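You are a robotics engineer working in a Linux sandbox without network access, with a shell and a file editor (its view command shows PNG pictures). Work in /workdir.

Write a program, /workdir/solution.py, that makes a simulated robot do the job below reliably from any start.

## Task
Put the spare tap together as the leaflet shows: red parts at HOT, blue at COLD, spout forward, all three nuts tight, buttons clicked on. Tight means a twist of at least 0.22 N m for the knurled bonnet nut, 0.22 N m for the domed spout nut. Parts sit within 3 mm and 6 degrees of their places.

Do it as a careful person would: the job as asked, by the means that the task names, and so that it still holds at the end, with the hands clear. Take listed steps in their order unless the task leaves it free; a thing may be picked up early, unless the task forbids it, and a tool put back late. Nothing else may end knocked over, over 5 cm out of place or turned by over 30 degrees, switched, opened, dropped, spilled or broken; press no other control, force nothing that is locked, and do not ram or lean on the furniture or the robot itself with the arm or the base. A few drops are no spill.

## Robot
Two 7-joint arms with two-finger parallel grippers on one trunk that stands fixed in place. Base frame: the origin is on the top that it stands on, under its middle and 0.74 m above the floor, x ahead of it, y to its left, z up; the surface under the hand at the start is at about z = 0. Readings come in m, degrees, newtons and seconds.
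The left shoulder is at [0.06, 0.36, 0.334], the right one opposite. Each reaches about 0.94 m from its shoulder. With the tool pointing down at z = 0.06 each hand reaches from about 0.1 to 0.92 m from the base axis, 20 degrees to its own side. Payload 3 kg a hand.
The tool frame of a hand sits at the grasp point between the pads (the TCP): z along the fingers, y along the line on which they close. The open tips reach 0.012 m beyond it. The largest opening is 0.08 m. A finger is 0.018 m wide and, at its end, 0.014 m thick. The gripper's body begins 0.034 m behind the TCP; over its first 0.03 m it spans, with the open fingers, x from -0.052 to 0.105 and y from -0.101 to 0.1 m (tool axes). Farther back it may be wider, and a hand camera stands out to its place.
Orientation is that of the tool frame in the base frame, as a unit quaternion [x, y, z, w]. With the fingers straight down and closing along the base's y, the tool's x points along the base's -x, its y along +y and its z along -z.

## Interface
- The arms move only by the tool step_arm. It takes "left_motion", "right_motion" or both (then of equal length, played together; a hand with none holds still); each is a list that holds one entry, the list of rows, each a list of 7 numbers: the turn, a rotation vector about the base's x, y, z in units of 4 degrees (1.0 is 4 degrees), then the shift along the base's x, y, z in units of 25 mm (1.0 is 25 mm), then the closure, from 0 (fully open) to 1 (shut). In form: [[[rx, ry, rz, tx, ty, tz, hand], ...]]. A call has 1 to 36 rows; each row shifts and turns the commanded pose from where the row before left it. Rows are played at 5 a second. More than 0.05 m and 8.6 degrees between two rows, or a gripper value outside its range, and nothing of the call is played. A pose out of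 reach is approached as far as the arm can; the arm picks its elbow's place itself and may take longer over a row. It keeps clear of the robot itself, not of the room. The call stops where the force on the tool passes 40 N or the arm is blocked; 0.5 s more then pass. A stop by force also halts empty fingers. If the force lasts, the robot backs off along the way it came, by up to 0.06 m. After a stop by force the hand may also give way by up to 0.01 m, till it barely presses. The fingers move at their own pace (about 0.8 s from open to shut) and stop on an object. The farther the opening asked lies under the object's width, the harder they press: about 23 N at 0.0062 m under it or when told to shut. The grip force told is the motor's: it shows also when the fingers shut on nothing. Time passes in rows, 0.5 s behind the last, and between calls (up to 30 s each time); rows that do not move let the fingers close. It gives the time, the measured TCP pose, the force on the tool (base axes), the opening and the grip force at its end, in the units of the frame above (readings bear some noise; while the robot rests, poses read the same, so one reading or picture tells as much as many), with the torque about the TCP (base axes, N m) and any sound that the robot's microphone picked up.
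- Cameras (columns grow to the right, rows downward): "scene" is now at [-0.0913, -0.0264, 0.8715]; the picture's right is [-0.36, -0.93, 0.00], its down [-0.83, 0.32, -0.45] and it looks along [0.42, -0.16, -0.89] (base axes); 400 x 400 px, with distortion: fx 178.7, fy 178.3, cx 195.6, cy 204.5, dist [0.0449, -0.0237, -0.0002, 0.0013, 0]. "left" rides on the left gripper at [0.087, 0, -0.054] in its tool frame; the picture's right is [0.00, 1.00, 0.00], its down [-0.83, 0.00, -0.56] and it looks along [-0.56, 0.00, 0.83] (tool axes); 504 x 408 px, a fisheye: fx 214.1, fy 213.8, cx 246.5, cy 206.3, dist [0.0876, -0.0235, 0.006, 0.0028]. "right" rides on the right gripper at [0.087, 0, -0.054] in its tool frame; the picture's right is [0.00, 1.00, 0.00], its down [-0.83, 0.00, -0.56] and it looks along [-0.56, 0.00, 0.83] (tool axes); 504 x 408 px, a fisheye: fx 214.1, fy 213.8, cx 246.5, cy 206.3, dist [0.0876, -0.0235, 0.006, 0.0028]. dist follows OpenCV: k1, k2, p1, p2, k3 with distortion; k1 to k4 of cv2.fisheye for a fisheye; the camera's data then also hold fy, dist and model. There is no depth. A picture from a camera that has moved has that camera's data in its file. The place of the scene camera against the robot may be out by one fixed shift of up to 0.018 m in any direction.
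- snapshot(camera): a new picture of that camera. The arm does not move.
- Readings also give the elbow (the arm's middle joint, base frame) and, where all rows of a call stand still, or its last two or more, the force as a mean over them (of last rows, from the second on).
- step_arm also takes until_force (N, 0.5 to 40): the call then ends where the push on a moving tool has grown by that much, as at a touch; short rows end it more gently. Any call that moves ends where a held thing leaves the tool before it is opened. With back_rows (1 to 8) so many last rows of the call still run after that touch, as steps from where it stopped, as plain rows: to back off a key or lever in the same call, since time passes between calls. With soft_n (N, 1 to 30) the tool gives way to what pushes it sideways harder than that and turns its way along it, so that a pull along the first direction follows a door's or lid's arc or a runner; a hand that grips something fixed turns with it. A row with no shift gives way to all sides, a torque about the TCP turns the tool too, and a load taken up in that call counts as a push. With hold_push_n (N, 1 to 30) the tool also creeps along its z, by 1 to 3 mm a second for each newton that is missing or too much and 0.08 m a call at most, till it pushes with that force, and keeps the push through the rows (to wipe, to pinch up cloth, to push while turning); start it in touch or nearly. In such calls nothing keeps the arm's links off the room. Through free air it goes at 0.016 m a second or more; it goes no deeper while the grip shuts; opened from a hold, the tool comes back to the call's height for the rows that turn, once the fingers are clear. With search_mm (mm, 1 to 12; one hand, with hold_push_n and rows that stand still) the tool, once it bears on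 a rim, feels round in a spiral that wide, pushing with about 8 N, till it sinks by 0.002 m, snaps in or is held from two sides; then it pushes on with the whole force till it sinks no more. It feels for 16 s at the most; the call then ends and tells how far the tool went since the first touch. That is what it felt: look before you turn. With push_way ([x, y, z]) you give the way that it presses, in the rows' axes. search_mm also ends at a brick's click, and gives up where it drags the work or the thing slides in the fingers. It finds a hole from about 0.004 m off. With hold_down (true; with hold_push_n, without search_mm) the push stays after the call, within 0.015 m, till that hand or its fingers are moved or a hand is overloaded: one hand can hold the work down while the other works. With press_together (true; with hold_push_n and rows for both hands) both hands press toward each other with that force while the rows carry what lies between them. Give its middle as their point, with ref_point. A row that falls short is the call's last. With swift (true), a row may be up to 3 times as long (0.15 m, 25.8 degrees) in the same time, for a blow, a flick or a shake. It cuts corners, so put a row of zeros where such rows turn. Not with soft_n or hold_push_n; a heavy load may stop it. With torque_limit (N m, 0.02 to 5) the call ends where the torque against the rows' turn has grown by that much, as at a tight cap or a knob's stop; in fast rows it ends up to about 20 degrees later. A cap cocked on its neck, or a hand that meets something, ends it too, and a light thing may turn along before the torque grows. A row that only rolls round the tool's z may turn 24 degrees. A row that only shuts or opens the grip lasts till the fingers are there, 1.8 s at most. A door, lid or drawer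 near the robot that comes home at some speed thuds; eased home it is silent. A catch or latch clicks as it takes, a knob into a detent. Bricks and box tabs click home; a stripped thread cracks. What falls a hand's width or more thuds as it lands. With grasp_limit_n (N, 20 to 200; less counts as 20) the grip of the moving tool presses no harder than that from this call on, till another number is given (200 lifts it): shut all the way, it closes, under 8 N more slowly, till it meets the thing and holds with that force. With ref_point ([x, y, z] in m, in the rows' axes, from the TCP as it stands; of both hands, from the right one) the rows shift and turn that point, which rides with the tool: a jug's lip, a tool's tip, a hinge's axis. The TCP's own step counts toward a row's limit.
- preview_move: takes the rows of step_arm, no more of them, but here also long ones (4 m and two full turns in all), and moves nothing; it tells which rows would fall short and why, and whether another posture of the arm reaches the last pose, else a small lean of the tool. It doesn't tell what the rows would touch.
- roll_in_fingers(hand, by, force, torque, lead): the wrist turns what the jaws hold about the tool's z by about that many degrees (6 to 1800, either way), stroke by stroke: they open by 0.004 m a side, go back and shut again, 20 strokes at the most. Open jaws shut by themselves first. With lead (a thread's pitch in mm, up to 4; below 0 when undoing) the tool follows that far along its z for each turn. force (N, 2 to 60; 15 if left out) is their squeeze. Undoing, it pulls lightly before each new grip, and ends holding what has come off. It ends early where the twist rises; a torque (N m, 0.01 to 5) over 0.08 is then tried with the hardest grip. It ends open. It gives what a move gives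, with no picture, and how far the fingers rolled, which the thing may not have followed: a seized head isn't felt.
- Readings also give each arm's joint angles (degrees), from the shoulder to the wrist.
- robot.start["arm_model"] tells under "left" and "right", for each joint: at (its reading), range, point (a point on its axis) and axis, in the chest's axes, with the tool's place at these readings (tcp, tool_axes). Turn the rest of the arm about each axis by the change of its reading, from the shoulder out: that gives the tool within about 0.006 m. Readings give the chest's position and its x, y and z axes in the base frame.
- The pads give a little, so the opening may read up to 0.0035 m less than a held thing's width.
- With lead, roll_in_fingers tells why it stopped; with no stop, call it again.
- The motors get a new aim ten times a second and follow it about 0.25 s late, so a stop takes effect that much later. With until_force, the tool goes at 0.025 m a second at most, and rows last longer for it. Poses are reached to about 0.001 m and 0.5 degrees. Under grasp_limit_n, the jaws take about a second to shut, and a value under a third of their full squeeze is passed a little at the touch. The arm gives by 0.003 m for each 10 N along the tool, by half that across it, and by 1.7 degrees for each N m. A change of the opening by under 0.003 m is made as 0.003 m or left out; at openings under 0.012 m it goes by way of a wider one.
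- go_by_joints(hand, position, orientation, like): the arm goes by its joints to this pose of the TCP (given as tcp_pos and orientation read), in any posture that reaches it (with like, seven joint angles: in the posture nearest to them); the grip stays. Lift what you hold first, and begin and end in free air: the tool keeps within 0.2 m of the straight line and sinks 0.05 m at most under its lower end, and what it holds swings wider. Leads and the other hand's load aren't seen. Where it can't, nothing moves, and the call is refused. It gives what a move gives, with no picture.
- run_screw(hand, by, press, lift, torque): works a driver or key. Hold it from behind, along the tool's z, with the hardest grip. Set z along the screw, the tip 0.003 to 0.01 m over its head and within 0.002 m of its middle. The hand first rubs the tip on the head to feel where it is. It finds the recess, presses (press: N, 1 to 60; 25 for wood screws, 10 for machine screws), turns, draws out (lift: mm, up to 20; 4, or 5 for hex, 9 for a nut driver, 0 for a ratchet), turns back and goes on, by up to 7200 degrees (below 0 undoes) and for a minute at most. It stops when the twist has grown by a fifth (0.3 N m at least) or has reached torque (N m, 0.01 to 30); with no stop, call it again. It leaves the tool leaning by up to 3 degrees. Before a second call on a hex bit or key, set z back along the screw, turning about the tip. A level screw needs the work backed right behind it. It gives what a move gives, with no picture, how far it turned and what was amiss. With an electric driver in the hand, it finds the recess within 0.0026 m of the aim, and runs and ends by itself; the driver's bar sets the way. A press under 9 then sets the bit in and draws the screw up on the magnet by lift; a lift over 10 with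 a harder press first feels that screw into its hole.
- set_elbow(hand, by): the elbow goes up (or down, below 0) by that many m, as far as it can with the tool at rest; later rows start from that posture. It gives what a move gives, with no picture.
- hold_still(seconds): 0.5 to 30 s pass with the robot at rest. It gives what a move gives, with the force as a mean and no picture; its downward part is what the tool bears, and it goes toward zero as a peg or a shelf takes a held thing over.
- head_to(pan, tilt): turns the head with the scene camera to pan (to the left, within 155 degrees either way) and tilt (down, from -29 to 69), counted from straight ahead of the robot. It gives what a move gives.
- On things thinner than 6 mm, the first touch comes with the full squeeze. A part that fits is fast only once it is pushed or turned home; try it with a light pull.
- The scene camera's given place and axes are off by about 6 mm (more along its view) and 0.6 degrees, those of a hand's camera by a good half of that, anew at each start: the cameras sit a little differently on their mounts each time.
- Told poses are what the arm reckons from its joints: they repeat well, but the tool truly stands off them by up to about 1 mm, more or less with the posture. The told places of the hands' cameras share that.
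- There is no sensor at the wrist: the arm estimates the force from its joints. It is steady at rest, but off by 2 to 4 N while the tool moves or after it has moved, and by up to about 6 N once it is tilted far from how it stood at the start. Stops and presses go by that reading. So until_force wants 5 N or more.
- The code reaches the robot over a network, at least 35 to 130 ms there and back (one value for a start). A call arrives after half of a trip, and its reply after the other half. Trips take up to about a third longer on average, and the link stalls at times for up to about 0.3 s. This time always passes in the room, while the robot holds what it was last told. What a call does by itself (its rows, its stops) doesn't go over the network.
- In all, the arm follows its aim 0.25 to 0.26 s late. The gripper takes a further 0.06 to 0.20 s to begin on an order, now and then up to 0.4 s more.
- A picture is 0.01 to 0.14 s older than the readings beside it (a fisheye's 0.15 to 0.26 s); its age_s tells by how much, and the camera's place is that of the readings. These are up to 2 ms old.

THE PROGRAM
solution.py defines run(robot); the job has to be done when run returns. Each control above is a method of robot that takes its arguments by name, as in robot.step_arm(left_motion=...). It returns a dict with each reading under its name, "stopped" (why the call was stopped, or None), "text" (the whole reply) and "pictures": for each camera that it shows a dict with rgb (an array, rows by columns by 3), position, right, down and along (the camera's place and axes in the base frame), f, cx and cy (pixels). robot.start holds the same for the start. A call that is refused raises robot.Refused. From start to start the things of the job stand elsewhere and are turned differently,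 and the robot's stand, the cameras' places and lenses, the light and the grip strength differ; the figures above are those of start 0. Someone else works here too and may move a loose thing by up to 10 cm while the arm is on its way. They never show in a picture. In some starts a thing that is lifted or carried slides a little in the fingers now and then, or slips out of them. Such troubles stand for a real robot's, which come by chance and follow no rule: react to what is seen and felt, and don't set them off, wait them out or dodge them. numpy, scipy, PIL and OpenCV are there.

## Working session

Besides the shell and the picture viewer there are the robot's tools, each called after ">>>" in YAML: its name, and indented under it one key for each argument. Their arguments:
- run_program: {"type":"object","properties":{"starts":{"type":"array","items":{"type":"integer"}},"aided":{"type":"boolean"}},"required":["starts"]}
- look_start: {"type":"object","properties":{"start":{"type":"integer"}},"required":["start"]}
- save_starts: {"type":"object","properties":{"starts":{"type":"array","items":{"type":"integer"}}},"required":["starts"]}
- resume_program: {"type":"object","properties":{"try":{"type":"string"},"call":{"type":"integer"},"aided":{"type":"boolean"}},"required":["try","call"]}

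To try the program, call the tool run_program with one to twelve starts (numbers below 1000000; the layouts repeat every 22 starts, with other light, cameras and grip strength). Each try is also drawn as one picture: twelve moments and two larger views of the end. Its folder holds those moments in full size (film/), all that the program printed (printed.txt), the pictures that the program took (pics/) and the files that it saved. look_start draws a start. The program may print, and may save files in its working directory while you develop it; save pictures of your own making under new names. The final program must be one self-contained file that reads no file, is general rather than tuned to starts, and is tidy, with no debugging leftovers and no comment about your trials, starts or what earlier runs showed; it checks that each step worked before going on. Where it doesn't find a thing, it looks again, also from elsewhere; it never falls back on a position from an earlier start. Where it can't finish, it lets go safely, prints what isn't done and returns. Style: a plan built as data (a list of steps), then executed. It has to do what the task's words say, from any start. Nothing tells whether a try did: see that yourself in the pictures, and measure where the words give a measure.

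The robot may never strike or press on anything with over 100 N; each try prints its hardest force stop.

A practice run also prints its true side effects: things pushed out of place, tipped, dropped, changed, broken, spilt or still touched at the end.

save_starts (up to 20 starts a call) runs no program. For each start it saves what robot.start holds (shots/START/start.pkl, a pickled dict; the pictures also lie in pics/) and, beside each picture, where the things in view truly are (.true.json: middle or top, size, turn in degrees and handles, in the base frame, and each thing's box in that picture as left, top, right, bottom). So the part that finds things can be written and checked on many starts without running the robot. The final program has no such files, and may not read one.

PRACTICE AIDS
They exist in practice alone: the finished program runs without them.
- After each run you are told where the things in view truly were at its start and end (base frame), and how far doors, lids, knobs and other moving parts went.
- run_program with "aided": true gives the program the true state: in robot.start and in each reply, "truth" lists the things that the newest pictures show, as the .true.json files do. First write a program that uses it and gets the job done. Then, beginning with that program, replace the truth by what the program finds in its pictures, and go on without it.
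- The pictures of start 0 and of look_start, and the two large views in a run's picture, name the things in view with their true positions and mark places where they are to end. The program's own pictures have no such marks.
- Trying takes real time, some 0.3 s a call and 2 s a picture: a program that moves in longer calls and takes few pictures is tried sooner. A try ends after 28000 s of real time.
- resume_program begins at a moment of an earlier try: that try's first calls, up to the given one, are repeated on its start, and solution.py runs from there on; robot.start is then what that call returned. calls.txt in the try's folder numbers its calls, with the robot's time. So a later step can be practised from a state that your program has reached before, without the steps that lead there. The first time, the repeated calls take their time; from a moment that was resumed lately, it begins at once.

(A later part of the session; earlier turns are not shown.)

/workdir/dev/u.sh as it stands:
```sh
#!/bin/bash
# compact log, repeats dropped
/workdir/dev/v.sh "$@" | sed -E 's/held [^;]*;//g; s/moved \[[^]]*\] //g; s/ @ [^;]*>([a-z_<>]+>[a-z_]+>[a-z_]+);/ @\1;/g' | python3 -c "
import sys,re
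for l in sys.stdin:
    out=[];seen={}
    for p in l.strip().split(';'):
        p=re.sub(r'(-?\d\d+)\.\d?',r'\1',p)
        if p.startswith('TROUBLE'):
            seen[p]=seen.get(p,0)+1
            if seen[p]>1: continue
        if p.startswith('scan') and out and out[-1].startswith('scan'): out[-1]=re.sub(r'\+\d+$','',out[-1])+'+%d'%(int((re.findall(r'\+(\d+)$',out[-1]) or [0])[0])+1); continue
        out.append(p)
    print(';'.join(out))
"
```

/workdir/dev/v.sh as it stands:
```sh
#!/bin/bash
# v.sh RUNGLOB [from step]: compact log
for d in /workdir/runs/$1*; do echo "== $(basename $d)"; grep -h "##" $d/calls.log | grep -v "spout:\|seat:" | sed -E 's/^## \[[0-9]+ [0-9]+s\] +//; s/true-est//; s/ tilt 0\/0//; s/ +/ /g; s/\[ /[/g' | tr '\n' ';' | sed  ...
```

```bash
cd /workdir; sed -n 301,579p src/j_handle.py
```

```text
        return approach

    def shove(self, seen, most_cost):
        """Shove a part out of a tight place; tells whether there was a way to."""
        shoves = [approach for approach in self.shoves(seen) if approach.cost < most_cost]
        approach = shoves and self.come_down(seen, shoves)
        if approach:
            arm = approach.arm
            arm.snags.append((arm.pose, AWKWARD))
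            if approach.bears:
                arm.play([arm.pose] * 8 + straight(arm.pose, arm.pose + approach.shove, 3 * MM),
                         hold_push_n=approach.bears, push_way=[0, 0, -1])
            else:
                arm.feel(arm.pose + approach.shove, 12, 4 * MM)
                arm.move(arm.pose + unit(approach.shove) * -0.002)
            self.withdraw(arm)
            self.bench.upset |= {seen.kind} - {SPOUT}
            self.look_for(shoved(seen, approach.shove))
        return bool(shoves)

    @staticmethod
    def withdraw(arm):
        arm.follow(straight(arm.pose, arm.within_reach(arm.pose + UP * 0.05), 0.012))

    def close_on(self, arm, held, squeeze=None):
        arm.play([arm.pose])
        arm.set_opening(0, grasp_limit_n=squeeze or held.kind.grip.squeeze)
        arm.play([arm.pose] * 2, give=4)
        arm.held = held
        self.check_grip(arm)

    @staticmethod
    def check_grip(arm):
        if not arm.grips():
            raise Trouble(f"the {arm.held.kind.name} is not between the fingers as it should be")

    @staticmethod
    def let_go(arm):
        """Open the jaws; gives the part as it then stands."""
        seen = replace(arm.held, pose=arm.pose @ arm.held.pose)
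        arm.set_opening(seen.width + PLAY)
        arm.held = None
        return seen

    def passes(self, giver):
        """The grips in which the other hand can take the spout, each as (cost, angle between the hands, grasp).

        The working hand is to end with a grip from above, which it can take from a hand that grips from below.
        """
        giving, final = giver.held.pose.inverse(), giver is self.helper
        for apart, station, yaw in itertools.product((*range(-180, -99, 10), *range(100, 181, 10)), (0.04, 0.085, 0.1, 0.115, 0.125), (0, 180)):
            grasp = tube_grasp(station, roll_round_tube(giving) + apart, yaw)
            roll = abs(roll_round_tube(grasp))
            gap = min(hands_gap(giving, grasp + grasp.R[:, 2] * -back) for back in (0, 0.03, 0.06))
            if gap > 0.006 and SPOUT_SHAPE.distance(grasp @ HAND_BODY[::3]).min() > 0.004:
                aim = roll / 15 + 4 * station + yaw / 360 if final else max(125 - roll, 0) / 15 + 30 * max(0.1 - station, 0)
                yield aim + ramp(gap, 0.016, 0.006) + abs(abs(apart) - 150) / 200, apart, grasp

    def meetings(self, giver):
        """Where the hands can meet ahead of the robot, each leaning to its own side: (the spout's pose, the taker's grasp)."""
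        taker, giving, options = self.other(giver), giver.held.pose.inverse(), []
        for cost, apart, grasp in sorted(self.passes(giver), key=lambda option: option[0])[:40]:
            for x, skew in itertools.product((0.44, 0.5), (-25, 0, 25)):
                heading = skew + 180 * (apart * taker.sign > 0)
                tube = Pose(vec(x, 0, 0.3), turn("z", heading) @ turn("x", -apart / 2 - roll_round_tube(giving)))
                spout = tube @ Pose(vec(-0.075, 0, 0)) @ TUBE.inverse()
                strain = sum(ramp(abs(arm.twist(pose)), 100, TWIST_RANGE) + 2 * ramp(arm.spare_reach(pose), 0.14, 0)
                             for arm, pose in ((giver, spout @ giving), (taker, spout @ grasp @ Pose(UP * -STAND_OFF))))
                options.append((cost + strain + abs(skew) / 200, spout, grasp))
        return [option[1:] for option in sorted(options, key=lambda option: option[0])]

    def hand_over(self, giver):
        """Pass the spout to the other hand; gives that arm."""
        taker, relief, stand_off = self.other(giver), self.bench.relief(), Pose(UP * -STAND_OFF)
        taker.closure = 0.4
        self.park(taker)
        for spout, grasp in self.meetings(giver)[:80]:
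            if (self.route(taker, spout @ grasp @ stand_off, relief, [spout @ grasp])
                    and self.try_go(giver, spout @ giver.held.pose.inverse(), relief, [spout @ giver.held.pose.inverse() @ stand_off])
                    and self.try_go(taker, spout @ grasp @ stand_off, relief, [spout @ grasp], alone=False)):
                break
        else:
            raise Trouble("the hands find no way to meet")
        goal = giver.pose @ giver.held.pose @ grasp
        taker.move(goal @ Pose(UP * -0.06))
        if taker.feel(goal, 8, 5 * MM):
            taker.move(goal @ stand_off)
            raise Trouble("the hands met")
        self.close_on(taker, Sighting(SPOUT, grasp.inverse()))
        self.let_go(giver)
        giver.set_opening(0.048)
        giver.move(giver.pose @ stand_off)
        self.check_grip(taker)
        return taker

    def right_the_spout(self, arm):
        """Pass the spout from hand to hand until it can be set down upright; gives the arm that then holds it."""
        for _ in range(6):
            if abs(roll_round_tube(arm.held.pose.inverse())) < MOST_ROLL:
                break
            arm = self.hand_over(arm)
        return arm

    def bare_spots(self, arm):
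        """Poses for what the hand holds, on bare spots that the working arm reaches well; the best first."""
        bench, held = self.bench, arm.held
        relief = bench.relief(coming=self.assembled)
        heights = relief.grown[0.0]
        to_any, to_tall = (ndimage.distance_transform_edt(~taken) * TABLE.cell
                           for taken in ((heights > 0) | (bench.clutter > 0.5) | ~bench.top, heights > 0.04))
        bare = np.minimum(to_any, to_tall / 2)
        spots = [xy for xy in TABLE.xy[::8, ::8].reshape(-1, 2) if 0.32 < length(xy - self.worker.shoulder[:2]) < 0.65
                 and length(xy - self.helper.shoulder[:2]) > 0.3 and 0.15 < xy[0] < bench.tap.p[0] + 0.03 and xy[1] < 0.22]
        options, attitude = [], release(held)
        again = next_grasp(replace(held, pose=attitude))
        for yaw in range(0, 360, 30):
            turned = Pose(np.zeros(3), turn("z", yaw)) @ attitude
            points = turned @ held.kind.shape.skin[::5]
            for xy in spots:
                part = turned + vec(*xy, 0)
                gap = min(bare[TABLE.cells(points + vec(*xy, 0))].min(), 0.04)
                if gap > 0.008:
                    then = min(self.arm_cost(self.worker, part @ again, relief), 40) if again else 0
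                    options.append((length(xy - arm.pose.p[:2]) / 30 + abs(wrap(yaw)) / 1e5 - gap + then / 200, part))
        return [part for _, part in sorted(options, key=lambda option: option[0])]

    def set_aside(self, arm):
        """Set what the hand holds down on a bare spot."""
        if arm.held.kind is SPOUT:
            arm = self.right_the_spout(arm)
        relief = self.bench.relief()
        poses = (part @ arm.held.pose.inverse() for part in self.bare_spots(arm))
        poses = (pose for pose in poses
                 if arm.reaches(pose) and arm.reaches(pose + UP * LIFT) and relief.body_room(arm, pose) >= 0.005)
        for pose in itertools.islice(poses, 0, 120, 4):
            if self.try_go(arm, pose + UP * LIFT, relief):
                break
        else:
            kind = arm.held.kind
            (self.hand_over if kind is SPOUT else self.park)(arm)
            raise Trouble(f"the {arm.side} hand finds no bare spot for the {kind.name}")
        if not arm.feel(pose + UP * 0.006, 6, 4 * MM):
            arm.feel(pose + UP * -0.002, 6, 1.2 * MM)
        seen = self.let_go(arm)
        if seen.kind is not SPOUT:
            R = seen.pose.R if seen.fallen else np.eye(3)
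            seen = replace(seen, pose=settled(seen.kind, R) + seen.middle * (1, 1, 0), examined=not seen.fallen)
        self.bench.loose.append(seen)
        arm.move(arm.pose + UP * LIFT)
        if seen.kind is SPOUT:
            self.spout_moved = True
            self.look_for(seen)

    def look_for(self, last):
        """Look round the place where a part was last known to be."""
        views = self.scan(last.middle, 40 * len(self.bench.inspected))
        if last.kind is SPOUT:
            self.bench.note_spout(views, Grid.around(last.middle, 0.2, TABLE.cell), last.pose)

    def examine(self, last):
        """Look at a part that may have tumbled from above and from its sides, to tell how it rests.

        One that is there for certain but does not show how it rests counts as fallen, and so is set down anew.
        """
        bench, place = self.bench, vec(*last.middle[:2], last.skin[:, 2].min())
        place[2] = min(place[2].clip(0), bench.fixtures[TABLE.cells(place)])
        views = [self.peek(place, heading, 0.1, place[2] + 0.13) for heading in range(0, 360, 90)]
        views = [view for view in [*views, self.peek(place, 180, 0.02, place[2] + 0.19)] if view]
        bench.forget(last)
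        bench.screen(views)
        views = nearest_views(views, place + UP * 0.01, 5)
        seen = views and sight_at_rest(views, last.kind, place, 0.024, 8)
        if seen and seen.score > 0.54:
            bench.loose.append(right_way_round(views, seen, last.pose.R[:, 2]))
            bench.inspected.append(place)
        elif last.score > CERTAIN:
            bench.loose.append(replace(last, fallen=True, examined=True))
        else:
            bench.false_alarms.append(last)
            if not bench.was_inspected(last):
                self.look_for(last)

    def move_aside(self, seen, most_cost=np.inf):
        """Take a part to a bare spot; tells whether that was done."""
        approaches = [approach for approach in self.approaches(seen) if approach.cost < most_cost]
        approach = approaches and self.take(seen, approaches)
        if approach:
            self.bench.clutter[TABLE.cells(seen.skin)] = 1
            self.set_aside(approach.arm)
        return bool(approach)

    def find(self, kind, count=1):
        """So many sure sightings of this kind; while they are lacking, the hands look again and from elsewhere."""
        bench = self.bench

        def in_a_blind_spot():
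            self.look_for(Sighting(kind, Pose(bench.blind_spot() - kind.shape.skin.mean(0))))

        def round_the_spout():
            for spout in bench.sightings(SPOUT):
                self.scan(spout.middle, 60)

        def under_the_spout():
            for spout in bench.sightings(SPOUT):
                if not self.spout_moved and self.move_aside(spout):
                    self.scan(spout.middle)

        def round_the_ports():
            for port in PORTS.values() if kind in bench.upset else ():
                self.look_for(Sighting(kind, bench.tap @ Pose(port)))

        def everywhere():
            bench.upset |= {kind} - {SPOUT}
            shift = vec(-0.04, 0.05, 0.02) if self.searched[kind] > 2 else vec(0.03, -0.04, 0.0)
            views = [view for pictures in self.sweep(shift).values() for view in pictures]
            bench.screen(views)
            if kind is SPOUT:
                bench.note_spout(views, TABLE)
            bench.note_parts(views, TABLE)

        def where_it_may_have_rolled():
            if kind in bench.upset:
                everywhere()
        searches = [round_the_ports, where_it_may_have_rolled, round_the_spout, *[in_a_blind_spot] * 3, under_the_spout,
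                    everywhere, *[in_a_blind_spot] * 4]
        while True:
            found = bench.sightings(kind)[:count]
            doubtful = next((seen for seen in found if seen.score < SURE and not bench.was_inspected(seen)), None)
            if tumbled := next((seen for seen in found if not seen.examined), None):
                self.examine(tumbled)
            elif doubtful:
                bench.forget(doubtful)
                self.look_for(doubtful)
            elif len(found) == count:
                return found
            elif self.searched[kind] < len(searches):
                self.searched[kind] += 1
                searches[self.searched[kind] - 1]()
            else:
                raise Trouble(f"a {kind.name} is nowhere to be seen")

    def make_room(self, seen, cost, most_cost):
        """Deal with a neighbour that makes this part costly to take up; tells whether there was one."""
        def gap(other):
            return other.kind.shape.distance(other.pose.local(seen.skin[::20])).min()
        neighbours = sorted((other for other in self.bench.believed() if other is not seen and gap(other) < 0.11), key=gap)
        hindering = []
        for other in neighbours:
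            hindering.append(other)
            if least_cost(self.approaches(seen, without=hindering)) < cost - AWKWARD:
                if not other.examined:
                    self.examine(other)
                    return True
                if other.score < LIKELY and not self.bench.was_inspected(other):
                    self.bench.forget(other)
                    self.look_for(other)
                    return True
                return self.move_aside(other, most_cost)
        return False

    def fetch(self, kind):
        """Bring a part of this kind into the working hand, in a grip that suits its fitting."""
        regrips = 0
        for _ in range(10):
            seen = self.find(kind)[0]
            approaches = sorted(self.approaches(seen), key=lambda approach: approach.cost + 10 * regrips * (not approach.suits))
            cost = least_cost(approaches)
            if cost > 2 * AWKWARD and (self.make_room(seen, cost, AWKWARD) or self.shove(seen, cost - 4)
                                       or self.make_room(seen, cost, cost)):
                continue
            approach = self.take(seen, approaches)
            if approach and approach.suits:
                return
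            if approach:
                self.set_aside(approach.arm)
                regrips += 1
        raise Trouble(f"the {kind.name} could not be taken up")
```

```bash
cd /workdir; dev/u.sh 056_start101 1 | cut -c1-1500 | head -4; grep -n "STEP 1 " runs/056_start101/calls.log | head -3; grep -n "not between" runs/056_start101/calls.log
```

```text
== 056_start101
1 rubber seat at COLD;close red cartridge [146 -220] right lean40 0.91 [-1.2 -0.6 0. ];c10 unsuited;set aside red cartridge [329 -555 0. ];close rubber seat [141 -268 ] right lean50 0.84 [-0.9 -0.7 0. ];c24 unsuited;TROUBLE the rubber seat is not between the fingers as it should be @take>close_on>check_grip;scan [143 -263 5.3]+1;examined rubber seat 0.38 [189 -419 22] -> None;traced rubber seat [143 -263 -0. ] [(0.86, array([142, -268, 5.]), False)] truly [(array([142, -268, 6.]), 0)] ;
1 rubber seat at COLD;examined rubber seat 0.86 [142 -267 5.3] -> 0.83 [-0.4 -0.8 0. ];TROUBLE the left arm finds no clear way back @come_down>try_go>park;TROUBLE the left arm finds no clear way back @_run_code>recover>park;end;

210:## [216 394s] STEP 1 rubber seat at COLD
299:## [309 571s] STEP 1 rubber seat at COLD
253:## [257 481s] TROUBLE the rubber seat is not between the fingers as it should be @ carry_out>fetch>take>close_on>check_grip
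```

```bash
cd /workdir; sed -n '238,330p' runs/056_start101/calls.log | cut -c1-210 | grep -v snapshot | head -90
```

```text
243 preview_move {} ["right hand would fall short: row 19 (row 19: the arm would meet the robot's body; short by 0.027 m and 0.0 degrees; no clear posture reaches the last pose from here; it does with the tool 
245 464 come_down r 29 rz-122 dz260.5 c0.66  [ 238.8 -671.8  358.9] F [ 1.   0.  -0.3] Tz-0.06 op27.1 gf0  
246 set_elbow {'hand': 'right', 'by': 0.3} []
247 set_elbow {'hand': 'right', 'by': 0.3} []
248 preview_move {} ['left hand would fall short: row 20, 21, 22, 23 (row 20: the arm would meet the other arm; short by 0.041 m and 3.0 degrees; no clear posture reaches the last pose from here; it does with t
250 474 come_down r 33 rz66 dz-298.6 c0.63  [ 154.5 -256.2   61.5] F [-3.1 -0.5  1.4] Tz-0.20 op30.1 gf0  
251 474 look_closely r 1 rz0 dz0.0 c0.63  [ 154.4 -256.3   61.6] F [-3.  -0.1  1.4] Tz-0.17 op30.1 gf0  
## [252 474s]   close rubber seat [ 141.9 -268. ] right lean50 0.84 moved [1.  0.7] true-est [-0.9 -0.7  0. ] tilt 0/0
253 476 come_down r 2 rz0 dz0.0 c0.63  [ 155.2 -256.7   61.8] F [-2.9 -0.3  0. ] Tz-0.22 op30.1 gf0  
254 477 come_down r 11 rz0 dz-41.2 c0.63 {'until_force': 8} [ 152.2 -259.1   42.3] F [-3.2 -0.3  1. ] Tz-0.07 op30.1 gf0  
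## [254 477s]   c24  unsuited
255 478 take r 1 rz0 dz0.0 c0.63  [ 152.2 -259.1   42.3] F [-3.1 -0.3  1. ] Tz-0.07 op30.1 gf0  
256 480 take r 1 rz0 dz0.0 c1.00 {'grasp_limit_n': 20} [ 152.2 -259.1   42.2] F [-3.1 -0.3  0.7] Tz-0.08 op0.0 gf4  
257 481 take r 2 rz0 dz0.0 c1.00  [ 152.2 -259.1   42.3] F [-3.2 -0.2  0.8] Tz-0.07 op0.0 gf4  
## [257 481s] TROUBLE the rubber seat is not between the fingers as it should be @ carry_out>fetch>take>close_on>check_grip
258 482  l 3 rz0 dz0.0 c0.63  [239.8 671.7 359.6] F [ 1.2 -2.5 -2.3] Tz0.16 op29.3 gf0  
259 483  r 3 rz0 dz0.0 c1.00  [ 152.2 -259.1   42.3] F [-3.1 -0.3  0.8] Tz-0.07 op0.0 gf4  
260 484  r 1 rz0 dz0.0 c0.66  [ 152.2 -259.1   42.2] F [-3.2 -0.3  1. ] Tz-0.07 op27.9 gf0  
261 486  r 6 rz0 dz50.0 c0.66  [ 161.1 -248.5   92.2] F [-1.7 -1.  -2. ] Tz-0.19 op27.9 gf0  
263 493  r 32 rz-66 dz267.8 c0.66  [ 240.4 -671.7  358.8] F [ 1.2 -0.1 -0.9] Tz-0.06 op27.9 gf0  
264 set_elbow {'hand': 'right', 'by': 0.3} []
265 set_elbow {'hand': 'right', 'by': 0.3} []
## [265 495s]   scan [ 143.  -263.3    5.3]
267 502 scan r 34 rz120 dz-215.5 c0.00  [ 171.  -166.4  141.7] F [-1.2 -0.1  2.5] Tz0.05 op79.6 gf0  
268 set_elbow {'hand': 'right', 'by': 0.3} []
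269 set_elbow {'hand': 'right', 'by': 0.3} []
270 505 scan r 1 rz0 dz0.0 c0.00  [ 171.  -166.5  141.7] F [-1.  -0.2  2.3] Tz0.04 op79.6 gf0  
273 510 scan r 20 rz-60 dz1.5 c0.00  [ 228.5 -308.6  143.6] F [-1.7  0.5  0.6] Tz-0.02 op79.6 gf0  
274 510 scan r 1 rz0 dz0.0 c0.00  [ 228.5 -308.5  143.6] F [-1.9  0.5  0.9] Tz-0.02 op79.6 gf0  
277 521 examine r 23 rz-59 dz-67.4 c0.00  [ 327.4 -485.4   74.8] F [-1.2  0.7 -0.6] Tz-0.05 op79.6 gf0  
278 522 examine r 1 rz0 dz0.0 c0.00  [ 327.3 -485.3   74.9] F [-1.2  1.1 -0.8] Tz-0.04 op79.6 gf0  
281 526 examine r 14 rz-0 dz284.2 c0.00  [ 239.5 -671.8  359. ] F [ 0.2 -0.6  0.8] Tz-0.01 op79.6 gf0  
282 preview_move {} ['left hand would fall short: row 23, 24, 25 (row 23: the arm would meet the other arm; short by 0.037 m and 2.0 degrees; no clear posture reaches the last pose from here; it does with the t
284 534 examine l 36 rz-52 dz-147.4 c0.00  [ 451.6 -156.1  210.9] F [ 0.6 -1.5 -0.6] Tz0.00 op80.1 gf0  
285 537 examine l 13 rz-11 dz-153.7 c0.00  [ 245.4 -319.2   58.3] F [-0.4 -3.7 -3.4] Tz-0.16 op80.1 gf0  
286 set_elbow {'hand': 'left', 'by': 0.3} []
287 set_elbow {'hand': 'left', 'by': 0.3} []
288 540 examine l 1 rz0 dz0.0 c0.00  [ 245.4 -319.3   58.5] F [ 2.1 -2.3 -1.4] Tz-0.11 op80.1 gf0  
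291 548 examine l 36 rz46 dz252.2 c0.00  [480.5 533.7 310.3] F [ 2.1 -3.3 -1.9] Tz-0.10 op80.1 gf0  
292 552 examine l 14 rz17 dz49.3 c0.00  [239.5 671.7 359.4] F [ 2.4 -2.6 -1.4] Tz-0.06 op80.1 gf0  
293 set_elbow {'hand': 'left', 'by': 0.3} []
295 556 examine r 12 rz1 dz-313.3 c0.00  [ 205.3 -547.7   46.3] F [-1.8  0.7 -0.2] Tz-0.10 op79.6 gf0  
296 557 examine r 1 rz0 dz0.0 c0.00  [ 205.2 -547.6   46.4] F [-2.   0.2 -0.2] Tz-0.12 op79.6 gf0  
299 561 examine r 18 rz30 dz60.0 c0.00  [ 196.6 -435.3  105.3] F [-1.6 -0.3  0.7] Tz0.01 op79.6 gf0  
300 562 examine r 1 rz0 dz0.0 c0.00  [ 196.6 -435.4  105.4] F [-1.6 -0.2  0.6] Tz0.02 op79.6 gf0  
## [301 562s]   scan [ 189.1 -419.    22.2]
303 566 scan r 14 rz-30 dz37.9 c0.00  [ 170.4 -507.7  144. ] F [-0.7  0.1 -1.1] Tz0.05 op79.6 gf0  
304 566 scan r 1 rz0 dz0.0 c0.00  [ 170.4 -507.6  144. ] F [-0.7 -0.1 -1.2] Tz0.04 op79.6 gf0  
307 570 scan r 14 rz30 dz0.0 c0.00  [ 287.3 -435.1  144.6] F [-2.1 -0.7 -0.3] Tz-0.04 op79.6 gf0  
308 571 scan r 1 rz0 dz0.0 c0.00  [ 287.2 -435.2  144.7] F [-2.1 -0.7 -0.6] Tz-0.03 op79.6 gf0  
## [309 571s]   examined rubber seat 0.38 [ 189.1 -419.    22.2] -> None
## [309 571s]   traced rubber seat [ 143.  -263.3   -0. ] [(0.86, array([ 142., -268.,    5.]), False)] truly [(array([ 142., -268.,    6.]), 0)] 
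## [309 571s] STEP 1 rubber seat at COLD
311 580 examine r 26 rz60 dz-111.4 c0.00  [ 270.5 -251.6   32.8] F [-0.7 -0.9  0. ] Tz-0.06 op79.6 gf0  
312 set_elbow {'hand': 'right', 'by': 0.3} []
313 set_elbow {'hand': 'right', 'by': 0.3} []
314 583 examine r 1 rz0 dz0.0 c0.00  [ 270.6 -251.6   33. ] F [-0.7 -0.5  0. ] Tz-0.05 op79.6 gf0  
317 588 examine r 23 rz-0 dz0.2 c0.00  [ 169.8 -151.5   33.4] F [-1.3 -0.9  1.2] Tz-0.01 op79.6 gf0  
318 set_elbow {'hand': 'right', 'by': 0.3} []
319 set_elbow {'hand': 'right', 'by': 0.3} []
320 591 examine r 1 rz0 dz0.0 c0.00  [ 170.8 -151.    33. ] F [-0.7 -0.4  1.7] Tz0.00 op79.6 gf0  
323 599 examine r 36 rz-93 dz327.0 c0.00  [ 239.2 -671.8  360. ] F [ 0.7 -0.2 -0.9] Tz-0.09 op79.6 gf0  
324 set_elbow {'hand': 'right', 'by': 0.3} []
326 608 examine l 36 rz-56 dz-161.4 c0.00  [ 313.5 -195.3  197.7] F [ 2.3 -0.6  0.2] Tz-0.15 op80.1 gf0  
327 609 examine l 8 rz-7 dz-92.9 c0.00  [ 214.4 -252.2  184.1] F [ 2.5 -1.7 -2.8] Tz-0.23 op80.1 gf0  
328 preview_move {} ["left hand would fall short: row 4 (row 4: the arm would meet the robot's body; short by 0.027 m and 4.0 degrees; no clear posture reaches the last pose from here; it does with the tool tur
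330 611 examine l 4 rz-2 dz-61.8 c0.00  [ 198.5 -267.9  122.1] F [ 2.4 -2.5 -1. ] Tz-0.19 op80.1 gf0  
331 set_elbow {'hand': 'left', 'by': 0.3} []
332 set_elbow {'hand': 'left', 'by': 0.3} []
333 614 examine l 1 rz0 dz0.0 c0.00  [ 198.5 -267.9  122.1] F [ 2.3 -2.4 -0.9] Tz-0.20 op80.1 gf0  
## [334 614s]   examined rubber seat 0.86 [ 142.3 -267.5    5.3] -> 0.83 true-est [-0.4 -0.8  0. ] tilt 0/0
336 628 come_down l 36 rz51 dz209.7 c0.00  [ 199.3 -267.1  168.7] F [ 1.6 -2.6 -2.1] Tz-0.14 op80.1 gf0  
337 629 come_down l 5 rz1 dz-5.2 c0.00  [ 208.6 -257.7  163. ] F [ 0.9 -2.1 -1.6] Tz-0.26 op80.1 gf0  
338 preview_move {} ['left hand would fall short: row 1 (row 1: the arm would meet the other arm; short by 0.005 m and 0.0 degrees; another posture of the arm reaches the last pose)']
## [338 629s] TROUBLE the left arm finds no clear way back @ carry_out>fetch>take>come_down>try_go>park
339 631  l 3 rz0 dz0.0 c0.00  [ 208.5 -257.7  163. ] F [ 1.  -2.1 -1.7] Tz-0.26 op80.1 gf0  
340 633  r 3 rz0 dz0.0 c0.66  [ 239.1 -671.7  359.7] F [-0.3 -0.2 -0.1] Tz-0.05 op27.7 gf0  
341 preview_move {} ['left hand would fall short: row 1 (row 1: the arm would meet the other arm; short by 0.005 m and 0.0 degrees; another posture of the arm reaches the last pose)']
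## [341 633s] TROUBLE the left arm finds no clear way back @ _run_module_as_main>_run_code>recover>park
342 634  l 3 rz0 dz0.0 c0.00  [ 208.5 -257.8  163. ] F [ 1.  -2.  -1.5] Tz-0.25 op80.1 gf0  
343 636  r 3 rz0 dz0.0 c0.66  [ 239.1 -671.7  359.7] F [-0.3 -0.4 -0.2] Tz-0.04 op27.7 gf0  
```

```bash
cd /workdir; sed -n 1,399p src/k_fit.py
```

```text
# ---------------------------------------------------------------- fitting the parts

@dataclass(frozen=True)
class Aim:
    """What the camera finds on a port: a shape round its axis, from which height up, and its tone."""
    shape: Shape
    low: float
    tone: object

    @property
    def top(self):
        return self.shape.skin[:, 2].max()


@dataclass(frozen=True, eq=False)
class Step:
    """One part onto one port.

    The part's foot is led down to the height rests, pushed with so many newtons, and belongs at the height home.
    It gets there by that push, with a click, by a drop or by screwing. A swivel turns the fitted spout forward.
    """
    kind: Kind
    port: str
    aim: Aim
    rests: float
    home: float
    push: float = 6.0
    by: str = "push"

    @property
    def name(self):
        place = "facing forward" if self.by == "swivel" else "on the post" if self.port == "post" else f"at {self.port.upper()}"
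        return f"{self.kind.name} {place}"

    def placed(self, tap):
        """The part as it is to end."""
        return Sighting(self.kind, tap @ Pose(PORTS[self.port] * (1, 1, 0) + UP * self.home, turn("z", 180)))


THREAD_PITCH = 1.5 * MM
THREAD_TURN = 1000  # at least, from where a nut takes to where it is home
HOVER = 0.028
STROKE = 135        # the wrist's twist either side of its middle while screwing
NUT_DRAG = 3.0      # the domed nut takes the spout this far round with it as it comes tight
POST_TOP = Shape.turned([(102, 103.1, 12.35)], [(103.1, 7.4)])


def port_colours(view, axis, low, high):
    """The colours on the side of a brass port that faces the camera, in level arcs between two heights."""
    toward = unit((view.pose.p - axis) * (1, 1, 0))
    arc = np.array([turn("z", angle) @ toward * PORT_RADIUS for angle in range(-35, 36, 7)])
    return view.colours(axis + arc + np.multiply.outer(np.arange(low, high, 0.002), UP)[:, None])[0]


def shows_home(view, step, axis):
    """Whether a picture shows the part on its place: by its colour, or else by how much of the brass port it hides."""
    look, top, hides = step.kind.look, PORTS[step.port][2], step.home + step.kind.height
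    if look.tone in (red, blue):
        return silhouette([view], look.face, Pose(axis + UP * step.home), look.tone, look.contrast, level_shifts(0.003)).max() > 0.3
    bare = goldenness(port_colours(view, axis, hides + 0.005, top - 0.001)) > 0.08
    hidden = brass(port_colours(view, axis, DECK + 0.002, min(hides - 0.005, top))) < 0.25
    return step.kind.radius < PORT_RADIUS or (all(bare.mean(1) > 0.4) and hidden.sum() >= 0.7 * hidden.size)


def came_tight(strokes, turned):
    """Whether a nut is at the end of its thread, by the last strokes' angles and by how far it was turned in all.

    It then stops two strokes in a row at once; a weak grip may slip instead, and is stopped only now and then.
    """
    at_once = len(strokes) > 1 and max(strokes[-2:]) < 45
    now_and_then = sum(angle < 1.7 * STROKE for angle in strokes[1:][-4:]) > 1
    return at_once and turned > THREAD_TURN or now_and_then and turned > THREAD_TURN + 500


class Fitter(Handler):
    """Carries out the steps of the plan."""

    def __init__(self, robot):
        super().__init__(robot)
        self.axes = {}      # by step, of the port on which its part has been left
        self.turned = collections.Counter()     # by step, how far its nut has been screwed
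        self.step = None    # the one in hand
        self.judged = []    # sightings that are known to be out of the way of the steps to come
        self.lost = []      # parts that are yet to be looked for, as they were last known
        self.troubled = False

    def attitudes(self, step, axis, grasp, relief):
        """A part's orientations on its port that leave the hand room in this grasp, the best first."""
        arm, options = self.worker, []
        for yaw in range(130, 231, 10) if step.kind is SPOUT else range(0, 360, 10):
            R = self.bench.tap.R @ turn("z", yaw + NUT_DRAG)
            pose = Pose(axis + UP * step.rests, R) @ grasp
            hover = pose + UP * (step.aim.top + HOVER - step.rests)
            room = relief.body_room(arm, pose)
            if room >= 0.002 and arm.reaches(pose) and arm.reaches(hover):
                twist = STROKE if step.by == "screw" else arm.twist(arm.pose) / 2
                cost = abs(yaw - 180) / 5 if step.kind is SPOUT else abs(arm.twist(pose) - twist) / 60
                options.append((cost + BODY_COST[room] + 4 * ramp(min(map(arm.spare_reach, (pose, hover))), 0.01, 0), R))
        return [R for _, R in sorted(options, key=lambda option: option[0])]

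    def come_over(self, step, axis, grasp):
        """Take the hand to where it holds a part over its port in this grasp; gives the part's orientation."""
        relief = self.bench.relief(bare_port=step.port)
        for R in self.attitudes(step, axis, grasp, relief)[:6]:
            if self.try_go(self.worker, Pose(axis + UP * (step.aim.top + HOVER), R) @ grasp, relief):
                return R
        raise Trouble(f"the hand has no room for the {step.name}")

    def sight_port(self, step, axis):
        """The port's axis as the camera sees it past what the hand holds."""
        arm = self.worker
        views = self.look_twice(arm, axis, self.bench.relief(bare_port=step.port))
        self.check_grip(arm)
        for view in views:
            view.blank(view.tool @ arm.held.skin)
        pose, share = fit_pose(views, step.aim.shape, Pose(axis), upright(views), (5, 3, 2, 1.5),
                               creases=False, tone=step.aim.tone, spacing=0.7 * MM, lowest=step.aim.low)
        return pose.p * (1, 1, 0) if share > 0.1 and length(pose.p - axis) < 0.006 else axis

    def lower(self, step, axis, R):
        """Lead the part down onto its place and push it home; gives the port's axis."""
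        arm, axis = self.worker, self.sight_port(step, axis)

        def with_foot_at(height):
            return Pose(axis + UP * height, R) @ arm.held.pose.inverse()

        def is_down():
            return "snap" in arm.heard if step.by == "click" else (arm.pose @ arm.held.pose).p[2] < step.rests + 0.003
        arm.move(with_foot_at(step.aim.top + 0.006), 0.012)
        arm.heard = ""
        for attempt, push in enumerate(step.push * vec(1, 1.4, 1.4)):
            if attempt == 2:
                arm.play([arm.pose] * 2, hold_push_n=8, search_mm=4, push_way=[0, 0, -1])
            if not is_down():
                arm.feel(with_foot_at(step.rests - (step.by != "drop") * (0.002 + 0.0003 * push)), push, 1.5 * MM)
            if is_down() or not arm.grips():
                break
        self.check_grip(arm)
        if not is_down():
            raise Trouble(f"the {step.name} does not go in")
        return axis

    def line_up(self, axis, R, height):
        """Hold the spout's hub upright over its post by looks down the bore; gives the post's axis."""
        arm, shifts = self.worker, level_shifts(0.005, 0.15 * MM)
        for _ in range(4):
            arm.move(Pose(axis + UP * height, R) @ arm.held.pose.inverse(), 0.008)
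            view = arm.look()
            spout = hub_in_view(view, view.tool @ arm.held.pose)
            if spout is None:
                raise Trouble("the spout's hub is not where the hand should hold it")
            arm.held.pose = arm.pose.inverse() @ spout
            axis = axis + shifts[silhouette([view], POST_TOP, Pose(axis), None, 12, shifts).argmax()]
            if length((spout.p - axis)[:2]) < 0.5 * MM and angle_between(spout.R[:, 2], UP) < 0.8:
                break
        return axis

    def lower_spout(self, step, axis, R):
        """Lead the spout's hub down its post till it is home, or at least safely on; gives the post's axis."""
        arm = self.worker
        for _ in range(3):
            for clearance in (HOVER, 0.007):
                axis = self.line_up(axis, R, step.aim.top + clearance)
            for _ in range(2):
                if not arm.feel(Pose(axis + UP * step.rests, R) @ arm.held.pose.inverse(), step.push, 1.5 * MM):
                    break
            self.check_grip(arm)
            if (arm.pose @ arm.held.pose).p[2] < step.aim.top - 0.018:
                return axis
        raise Trouble("the spout does not go onto its post")

    def press_home(self, step, axis):
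        """Push a part that is stuck on its port down: a button by its top, the others with a fingertip on either side."""
        arm, top = self.worker, max(step.home + step.kind.height, 0.076)
        arm.closure = 0.97 if step.by == "click" else 1 - 2 * (PORT_RADIUS + 0.002) / FULL_OPENING
        grasp = Pose(UP * 0.012, pointing_down())
        R = self.come_over(replace(step, kind=RING, rests=top), axis, grasp)
        arm.feel(Pose(axis + UP * (top - 0.003 - 0.0003 * step.push), R) @ grasp, max(step.push, 12), 2 * MM)
        self.withdraw(arm)

    def screw(self, step, axis):
        """Run the nut down its thread in strokes of the wrist until it resists, and tighten it till the pads slip."""
        arm, grip = self.worker, step.kind.grip
        grasp = part_grasp(step.kind, 0, 0)
        low = step.home + grasp.p[2] + 0.001

        def stroke(twist, height, stride, **options):
            start, angle = arm.pose, twist - arm.twist(arm.pose)
            shift = vec(*axis[:2], height) - start.p
            count = int(max(abs(angle) / stride, length(shift) / MM)) + 1
            arm.play([Pose(start.p + shift * k / count, turn("z", angle * k / count) @ start.R)
                      for k in range(1, count + 1)], **options)
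            return arm.twist(start) - arm.twist(arm.pose)

        def take_hold():
            arm.set_opening(grip.width + 1.4 * PLAY)
            stroke(STROKE, low + THREAD_PITCH * 0.6, 22)
            self.close_on(arm, Sighting(step.kind, grasp.inverse()), squeeze=32)
        if not arm.held:
            arm.closure = 1 - (grip.width + 1.4 * PLAY) / FULL_OPENING
            arm.feel(Pose(axis + UP * step.rests, self.come_over(step, axis, grasp)) @ grasp, 8, 4 * MM)
            take_hold()
        strokes = []
        while not came_tight(strokes, self.turned[step]):
            if len(strokes) == 12:
                raise Trouble(f"the {step.name} does not come tight")
            lead = (arm.twist(arm.pose) + STROKE) / 360 * THREAD_PITCH
            strokes.append(stroke(-STROKE, arm.pose.p[2] - lead, 12, give=4, torque_limit=0.35))
            self.turned[step] += strokes[-1]
            take_hold()
        stroke(STROKE - 70, low, 4, give=4)

    def confirm(self, step, axis):
        """See that the part is on its place; a second and third look are from other sides."""
        view = self.worker.look()
        for heading in (150, 210):
            if view and shows_home(view, step, axis):
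                return
            if step.by == "drop":
                self.press_home(step, axis)
            view = self.peek(axis, heading, 0.1)
        if not (view and shows_home(view, step, axis)):
            self.lost.append(step.placed(self.bench.tap))
            raise Trouble(f"the {step.name} does not show on its place")

    def sight_fitted_spout(self, spout):
        """Bring the record of the spout on its post up to date."""
        views = [view for heading in (100, 260) for view in [self.peek(spout.middle, heading, 0.1)] if view]

        def outlined(pose):
            return silhouette(views, SPOUT_SHAPE, pose, whiteness, 0.25)[0] if views else 0
        pose = max((Pose(spout.pose.p, turn("z", yaw) @ spout.pose.R) for yaw in range(-60, 61, 2)), key=outlined)
        if outlined(pose) < 0.2 or gleam(views, pose)[0] < 0.4:
            raise Trouble("the spout does not show on its post")
        spout.pose, _ = fit_pose(views, SPOUT_SHAPE, pose, [0.0007, 0.0007, 0.005, 0.01, 0.04, 0.05], about=pose)

    def swing(self, spout, angle):
        """Take the fitted spout by its tube and turn it round the post."""
        relief = self.bench.relief(without=[spout])
        poses = [Pose(spout.pose.p, turn("z", part) @ spout.pose.R) for part in np.linspace(0, angle, int(abs(angle) / 2) + 2)]
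        for approach in itertools.islice(unlike(self.approaches(spout)), 60):
            arm, path = approach.arm, [pose @ approach.grasp for pose in poses]
            arm.closure = 1 - (SPOUT.grip.width + PLAY) / FULL_OPENING
            if (all(map(arm.reaches, path)) and self.is_clear(arm, path, relief, 0.002)
                    and self.try_go(arm, arm.within_reach(path[0] + UP * LIFT), relief, path)):
                break
        else:
            raise Trouble("no arm finds a way to turn the spout")
        if not arm.feel(path[0], 8, 4 * MM):
            arm.set_opening(SPOUT.grip.width - 0.001)
            arm.play(path + path[-1:], give=4, until_force=20)
            arm.set_opening(SPOUT.grip.width + PLAY)
            spout.pose = poses[-1]
        self.withdraw(arm)

    def swivel(self, step):
        """See that the spout is down on its post and faces forward, and put right what is not so."""
        spout = next(seen for seen in self.bench.fitted if seen.kind is SPOUT)
        nut = next((done for done in self.axes if done.kind is DOMED_NUT), None)
        goal = step.placed(self.bench.tap).pose
        lead, leeway = (0, 4) if nut else (NUT_DRAG, 1.8)
        for _ in range(5):
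            self.sight_fitted_spout(spout)
            angle = wrap(bearing(goal.R[:, 0]) + lead - bearing(spout.pose.R[:, 0]))
            if abs(angle) > leeway:
                self.swing(spout, angle)
                if nut:
                    self.finish(nut)
            elif spout.pose.p[2] > step.home + 0.004 and not nut:
                self.press_home(step, goal.p * (1, 1, 0))
            else:
                return
        raise Trouble("the spout does not come to its place")

    def finish(self, step):
        """Screw a part on if it is a nut, let go of it and check it."""
        arm = self.worker
        try:
            if step.by == "screw":
                self.screw(step, self.axes[step])
        finally:
            if arm.held:
                self.let_go(arm)
        self.withdraw(arm)
        if step.kind is not SPOUT:
            self.confirm(step, self.axes[step])

    def note_fitted(self, step, axis, R):
        self.axes[step] = axis
        self.bench.fitted.append(Sighting(step.kind, Pose(axis + UP * step.home, R)))

    def find_all(self, plan):
        """See where the parts of all steps are."""
        self.assembled = [step.placed(self.bench.tap) for step in plan if step.by != "swivel"]
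        for kind in (SPOUT, *KINDS):
            self.find(kind, sum(seen.kind is kind for seen in self.assembled))

    def clear_the_way(self):
        """Move aside the parts that the hand could hardly take up once the steps before theirs are done."""
        bench, coming = self.bench, self.assembled[len(self.axes):]
        bench.upset &= {seen.kind for seen in coming}
        bench.loose = [seen for seen in bench.loose if seen.examined or seen.kind in bench.upset]
        for kind in (SPOUT, *KINDS):
            turns = [index for index, seen in enumerate(coming) if seen.kind is kind]
            for _ in range(3 * len(turns)):
                seen = next((seen for seen in bench.sightings(kind)[:len(turns)] if seen not in self.judged), None)
                if seen is None or turns == [0]:
                    break
                later = least_cost(self.approaches(seen, coming=coming[:turns[-1]]))
                if later > AWKWARD and not seen.examined:
                    self.examine(seen)
                elif later > AWKWARD:
                    self.move_aside(seen, min(later - 4, 2 * AWKWARD))
                self.judged.append(seen)

    def carry_out(self, step):
        """Do what is left to do of a step."""
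        if step is not self.step:
            self.searched.clear()
        self.step = step
        if step.by == "swivel":
            return self.swivel(step)
        if step not in self.axes:
            self.clear_the_way()
            self.fetch(step.kind)
            axis = step.placed(self.bench.tap).pose.p * (1, 1, 0)
            R = self.come_over(step, axis, self.worker.held.pose.inverse())
            self.note_fitted(step, (self.lower_spout if step.kind is SPOUT else self.lower)(step, axis, R), R)
        self.finish(step)

    def trace(self, lost):
        """Look for a lost part. One that was lost at its port and shows nowhere else is taken to be on it."""
        bench, step = self.bench, self.step
        goal = step.placed(bench.tap).pose if step and step.kind is lost.kind else None

        def at_the_port(seen):
            return goal is not None and length((seen.pose.p - goal.p)[:2]) < 0.008

        def count_elsewhere():
            return sum(seen.score > LIKELY and not at_the_port(seen) for seen in bench.sightings(lost.kind))
        known, self.searched[lost.kind] = count_elsewhere(), 0
        bench.upset |= {lost.kind} - {SPOUT}
        self.look_for(lost)
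        for seen in bench.sightings(lost.kind):
            if not seen.examined and seen.score < SURE:
                self.examine(seen)
        if at_the_port(lost) and count_elsewhere() > known and step in self.axes:
            del self.axes[step], bench.fitted[-1]
        elif at_the_port(lost) and count_elsewhere() <= known and step not in self.axes:
            if lost.kind is SPOUT:
                self.sight_fitted_spout(Sighting(SPOUT, goal))
            bench.loose = [seen for seen in bench.loose if not at_the_port(seen)]
            self.note_fitted(step, goal.p * (1, 1, 0), goal.R)
            if step.push > 10:
                self.press_home(step, self.axes[step])

    def recover(self):
        """Back off after a trouble, set down what a hand still holds and look for what it has lost."""
        for arm in self.arms:
            arm.play([arm.pose] * 3)
            if arm.held and not arm.grips():
                self.lost.append(self.let_go(arm))
            if arm.pose.p[2] < 0.16:
                self.withdraw(arm)
        for arm in self.arms:
            if arm.held:
                self.set_aside(arm)
            self.park(arm)
        while self.lost:
            self.trace(self.lost.pop())

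    def insist(self, action, *arguments):
        """Do something, and after a trouble try again a few times; tells whether it was done."""
        for _ in range(7):
            try:
                if self.troubled and self.bench:
                    self.recover()
                self.troubled = False
                action(*arguments)
                return True
            except (Trouble, self.robot.Refused, ArithmeticError, LookupError, ValueError) as trouble:
                self.troubled = True
                print(f"Trouble: {trouble}.")
        return False

    def stand_down(self):
        """Take the hands out of the way."""
        for arm in self.arms if self.bench else ():
            self.park(arm)

    def let_everything_go(self):
        """Lower what a hand still holds till it touches, and open the hand."""
        for arm in self.arms:
            if arm.held:
                arm.feel(arm.pose + UP * -arm.pose.p[2], 6, 4 * MM)
                self.let_go(arm)
                arm.play(straight(arm.pose, arm.pose + UP * 0.1))
```

```bash
cd /workdir; grep -n "^##" runs/056_start106/calls.log | sed -n '/STEP 10/,$p' | cut -c1-250 | grep -v held; cat dev/fake.py | head -80; cat dev/res.sh dev/r3.py
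```

```text
642:## [610 892s] STEP 10 diverter on the post
650:## [619 901s]   close diverter [ 408. -556.] right lean0 0.81 moved [-0.7  0.2] true-est [-0.3  0.8  0. ] tilt 0/0
669:## [637 924s]   scan [ 464.4 -302.6  147.9]
696:## [671 994s]   examined diverter 0.46 [ 444.4 -404.2   14.2] -> 0.73 true-est [ 0.7 -0.7 -0.2] tilt 90/90
697:## [671 994s]   traced diverter [ 464.3 -302.6  133.7] [(0.76, array([ 428., -146.,   57.]), True), (0.73, array([ 442., -411.,    7.]), True)] truly [(array([ 440., -411.,    7.]), 90)] 
698:## [671 994s] STEP 10 diverter on the post
715:## [692 1025s]   examined diverter 0.76 [ 428.4 -145.6   57.2] -> 0.76 true-est [   8.9 -266.2  -50.2] tilt 90/90
723:## [701 1064s]   close diverter [ 414.7 -149.3] right lean15 None
724:## [701 1064s]   scan [ 428.4 -145.6   57.2]
734:## [713 1080s] TROUBLE no arm finds a way to the diverter @ carry_out>fetch>take>come_down
740:## [719 1115s] STEP 10 diverter on the post
741:## [719 1115s] TROUBLE no arm finds a way to the diverter @ carry_out>fetch>take>come_down
744:## [721 1131s] STEP 10 diverter on the post
745:## [721 1131s]   scan [440.5 -97.8  75.7]
755:## [733 1148s]   scan [ 440.6 -301.8   75.7]
767:## [747 1170s]   scan [ 440.5 -199.8  117.4]
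799:## [786 1252s]   examined diverter 0.51 [ 443.  -405.6   14.2] -> 0.74 true-est [ 0.9 -0.8 -0.2] tilt 90/90
800:## [786 1252s] TROUBLE no arm finds a way to the diverter @ carry_out>fetch>take>come_down
805:## [791 1286s] STEP 10 diverter on the post
806:## [791 1286s] TROUBLE no arm finds a way to the diverter @ carry_out>fetch>take>come_down
809:## [793 1308s] STEP 10 diverter on the post
824:## [811 1330s]   examined diverter 0.37 [ 440.3 -278.6   57.2] -> None
877:## [864 1413s]   scan [ 723.3 -412.    14.2]
878:## [864 1413s]   examined diverter 0.54 [ 723.3 -412.    14.2] -> None
892:## [881 1477s]   examined diverter 0.50 [ 443.5 -406.3   14.2] -> 0.76 true-est [ 0.3 -0.4 -0.2] tilt 90/90
893:## [881 1477s] TROUBLE no arm finds a way to the diverter @ carry_out>fetch>take>come_down
900:## [888 1512s] STEP 10 diverter on the post
901:## [888 1512s] TROUBLE no arm finds a way to the diverter @ carry_out>fetch>take>come_down
904:## [890 1527s] end
from data import *
import lib
Arm.grips=lambda s:True
class Fake:
    class Refused(Exception): pass
    def __init__(s,start):
        s.start=start; s.st=dict(start); s.n=0; s.rows=0
    def set_elbow(s,**k): return dict(s.st,text='')
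    def preview_move(s,**k): return {'text':''}
    def step_arm(s,**k):
        s.n+=1
        for side in('left','right'):
            if side+'_motion' in k:
                p=np.array(s.st[side+'_tcp_pos']); R=Rotation.from_quat(s.st[side+'_orientation'])
                for r in k[side+'_motion'][0]:
                    assert length(r[3:6])*0.025<0.0501 and (length(r[:3])*4<8.6 or length(r[:2])<0.05),r
                    p=p+np.array(r[3:6])*0.025; R=Rotation.from_rotvec(np.array(r[:3])*4,degrees=True)*R; s.rows+=1
                s.st[side+'_tcp_pos']=p; s.st[side+'_orientation']=R.as_quat(); s.st[side+'_opening']=0.08*(1-r[6])
        return dict(s.st,stopped='t' if 'torque_limit' in k else None,text='heard: snap')
class F(Fitter):
    def look_closely(s,arm,seen,relief):
        P=arm.polar(arm.pose); a=s.A[0]; print(arm.side[0],seen.kind.name.split()[-1],*(seen.pose.p[:2]*1000).round().astype(int),'L%.0f c%.0f'%(length(P[3:5]),a.cost)+(' SHOVE%s'%(a.shove[:2]*1000).round() if a.shove is not None else ' off%.0f'%(a.grasp.local(a.entry.p)[1]*1000) if abs(a.grasp.local(a.entry.p)[1])>.001 else ''),end=';') if a.cost>8 or not a.suits else None; return seen
    def come_down(s,seen,A): s.A=A; return super().come_down(seen,A)
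    def look_for(s,seen):
        if seen.score<.38: print('look',end=';'); return
        if seen not in s.bench.loose: seen.score=.9; s.bench.loose.append(seen)
    def scan(s,p,h=0): return []
    def find(s,kind,count=1):
        f=[x for x in s.bench.sightings(kind) if x.score>.38][:count]
        if not f: print('MISSING',kind.name,end=';')
        return f or [Sighting(kind,Pose(vec(.4,-.65,0)))]
    def sight_port(s,st,axis): return axis
    def line_up(s,axis,R,h): s.worker.move(Pose(axis+UP*h,R)@s.worker.held.pose.inverse()); return axis
    def confirm(s,*a): pass
    def screw(s,*a): pass
    def sight_fitted_spout(s,sp):
        if not all(s.peek(sp.middle,h,.1) for h in (100,260)): print('NOPEEK',end=';')
    def swing(s,sp,a): print('swing%.0f'%a,end=';'); super().swing(sp,a)
    def hand_over(s,g): t=super().hand_over(g); gr=t.held.pose.inverse(); print(' pass',t.side[0],round(TUBE.local(gr.p)[0]*1000),round(roll_round_tube(gr)),end=';'); return t
    @staticmethod
    def check_grip(a): pass
class V0:
    tool=Pose(np.zeros(3))
    def blank(s,p): pass
Arm.look=lambda s:V0()

import os
def setup(s):
    f=F(Fake(pickle.load(open(f'/workdir/shots/{s%22}/start.pkl','rb')))); f.helper,f.worker=f.arms; f.sweep(); path=f'/workdir/dev/bench{s}.pkl'
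    if not os.path.exists(path):
        V,tap,T,C=scene(s); W=[v for v in V if v.tag in('survey','calib')]
        b=Bench(tap,f.arms,W); b.take_stock(W); N=lambda L:[(x.kind.name,x.pose.p,x.pose.R,x.score) for x in L]
        pickle.dump(dict(tap=(tap.p,tap.R),fixtures=b.fixtures.astype(np.float16),clutter=b.clutter.astype(np.float16),loose=N(b.loose)),open(path,'wb'))
    st=pickle.load(open(path,'rb'))
    b=f.bench=Bench.__new__(Bench); b.tap=Pose(*st['tap']); b.fixtures=st['fixtures'].astype(np.float32); b.clutter=st['clutter'].astype(np.float32)
    X=TABLE.xy[...,0]-b.tap.p[0]; i=TABLE.cells(b.tap.p+vec(.25,0,0))[0]; band=(X>0.255)&(X<.283)&(b.fixtures>0.8)&(TABLE.xy[...,1]-b.tap.p[1]>-.528)
    b.fixtures=np.where(band,b.fixtures[i][None,:]*(b.fixtures[i][None,:]<.8),b.fixtures)
    b.loose=[Sighting(BYNAME[n],Pose(p,R),sc) for n,p,R,sc in st['loose']]; b.fitted=[]; b.upset=set(); b.false_alarms=[]; b.old_edges={}; b.top=st.get('top',TABLE.xy[...,1]>-.55); b.inspected=[]
    return f
def picture(f):
    b=f.bench; h=b.relief().grown[0.0]; im=cv2.applyColorMap((np.sqrt(h.clip(0,.15)/.15)*255).astype(np.uint8),cv2.COLORMAP_VIRIDIS)[...,::-1].copy()
    im[(b.clutter>.5)&(h<=0)]=(130,60,60); im=im[::-1,::-1].copy()
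    for x in b.loose:
        i,j=TABLE.cells(x.pose.p); cv2.putText(im,x.kind.name.split()[-1][:4]+'%d'%(x.score*10),(im.shape[1]-int(j)-14,im.shape[0]-int(i)-8),0,.36,(255,255,255),1)
    return im[60:]
def resume(run,step):
    import glob,re
    d=glob.glob(f'/workdir/runs/{run}*')[0]; s=int(d.split('start')[-1])%22
    f=F(Fake(pickle.load(open(f'/workdir/shots/{s}/start.pkl','rb')))); f.helper,f.worker=f.arms; f.sweep()
    st=pickle.load(open(f'{d}/state{step}.pkl','rb')); N=lambda L:[Sighting(BYNAME[n],Pose(p,R),sc) for n,p,R,sc in L]
    b=f.bench=Bench.__new__(Bench); b.tap=Pose(*st['tap']); b.fixtures=st['fixtures'].astype(np.float32); b.clutter=st['clutter'].astype(np.float32)
    b.upset=set(); b.false_alarms=[]; b.old_edges={}; b.top=st['top']; b.shown=st['shown'].astype(np.float32); b.inspected=st['inspected']; f.assembled=[s.placed(b.tap) for s in PLAN if s.by!='swivel']; b.loose,b.fitted=N(st['loose']),N(st['fitted'])
    return f
if __name__=='__main__':
  for s in map(int,sys.argv[1:]):
    f=setup(s); print('START',s,end=': ')
    t0=time.time()
    for a,st in [(f.find_all,PLAN)]+[(f.carry_out,st) for st in PLAN]:
        if not f.insist(a,st): print('FAILED',end=''); f.worker.held=f.helper.held=None
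        print(end='|')
#!/bin/bash
# res.sh RUN STEP [runner]: build a resuming solution with the state embedded
cd /workdir; python - "$@" <<'P'
import sys,pickle,zlib,base64,glob,os
d=glob.glob(f'/workdir/runs/{sys.argv[1]}*')[0]; raw=open(f'{d}/state{sys.argv[2]}.pkl','rb').read()
open('/tmp/st.py','w').write(f"\nimport base64\nSTATE='state{sys.argv[2]}.pkl'\nopen(STATE,'wb').write(zlib.decompress(base64.b64decode({base64.b64encode(zlib.compress(raw))!r})))\n")
print(os.path.basename(d),'call',pickle.loads(raw)['n'])
P
dev/build.sh solution.py dev/log.py /tmp/st.py ${3:-dev/r3.py}

def run(robot):
    global SPY
    SPY = Spy(robot); f = Fitter(SPY)
    restore(f, STATE); first = int(STATE.split('state')[-1][:-4])
    try:
        for step in PLAN[first:globals().get('LAST', 99)]:
            if not f.insist(f.carry_out, step): break
        f.insist(f.stand_down); say('finished', quiet=False)
    except Exception:
        say(SPY.step, brief(), quiet=False)
```

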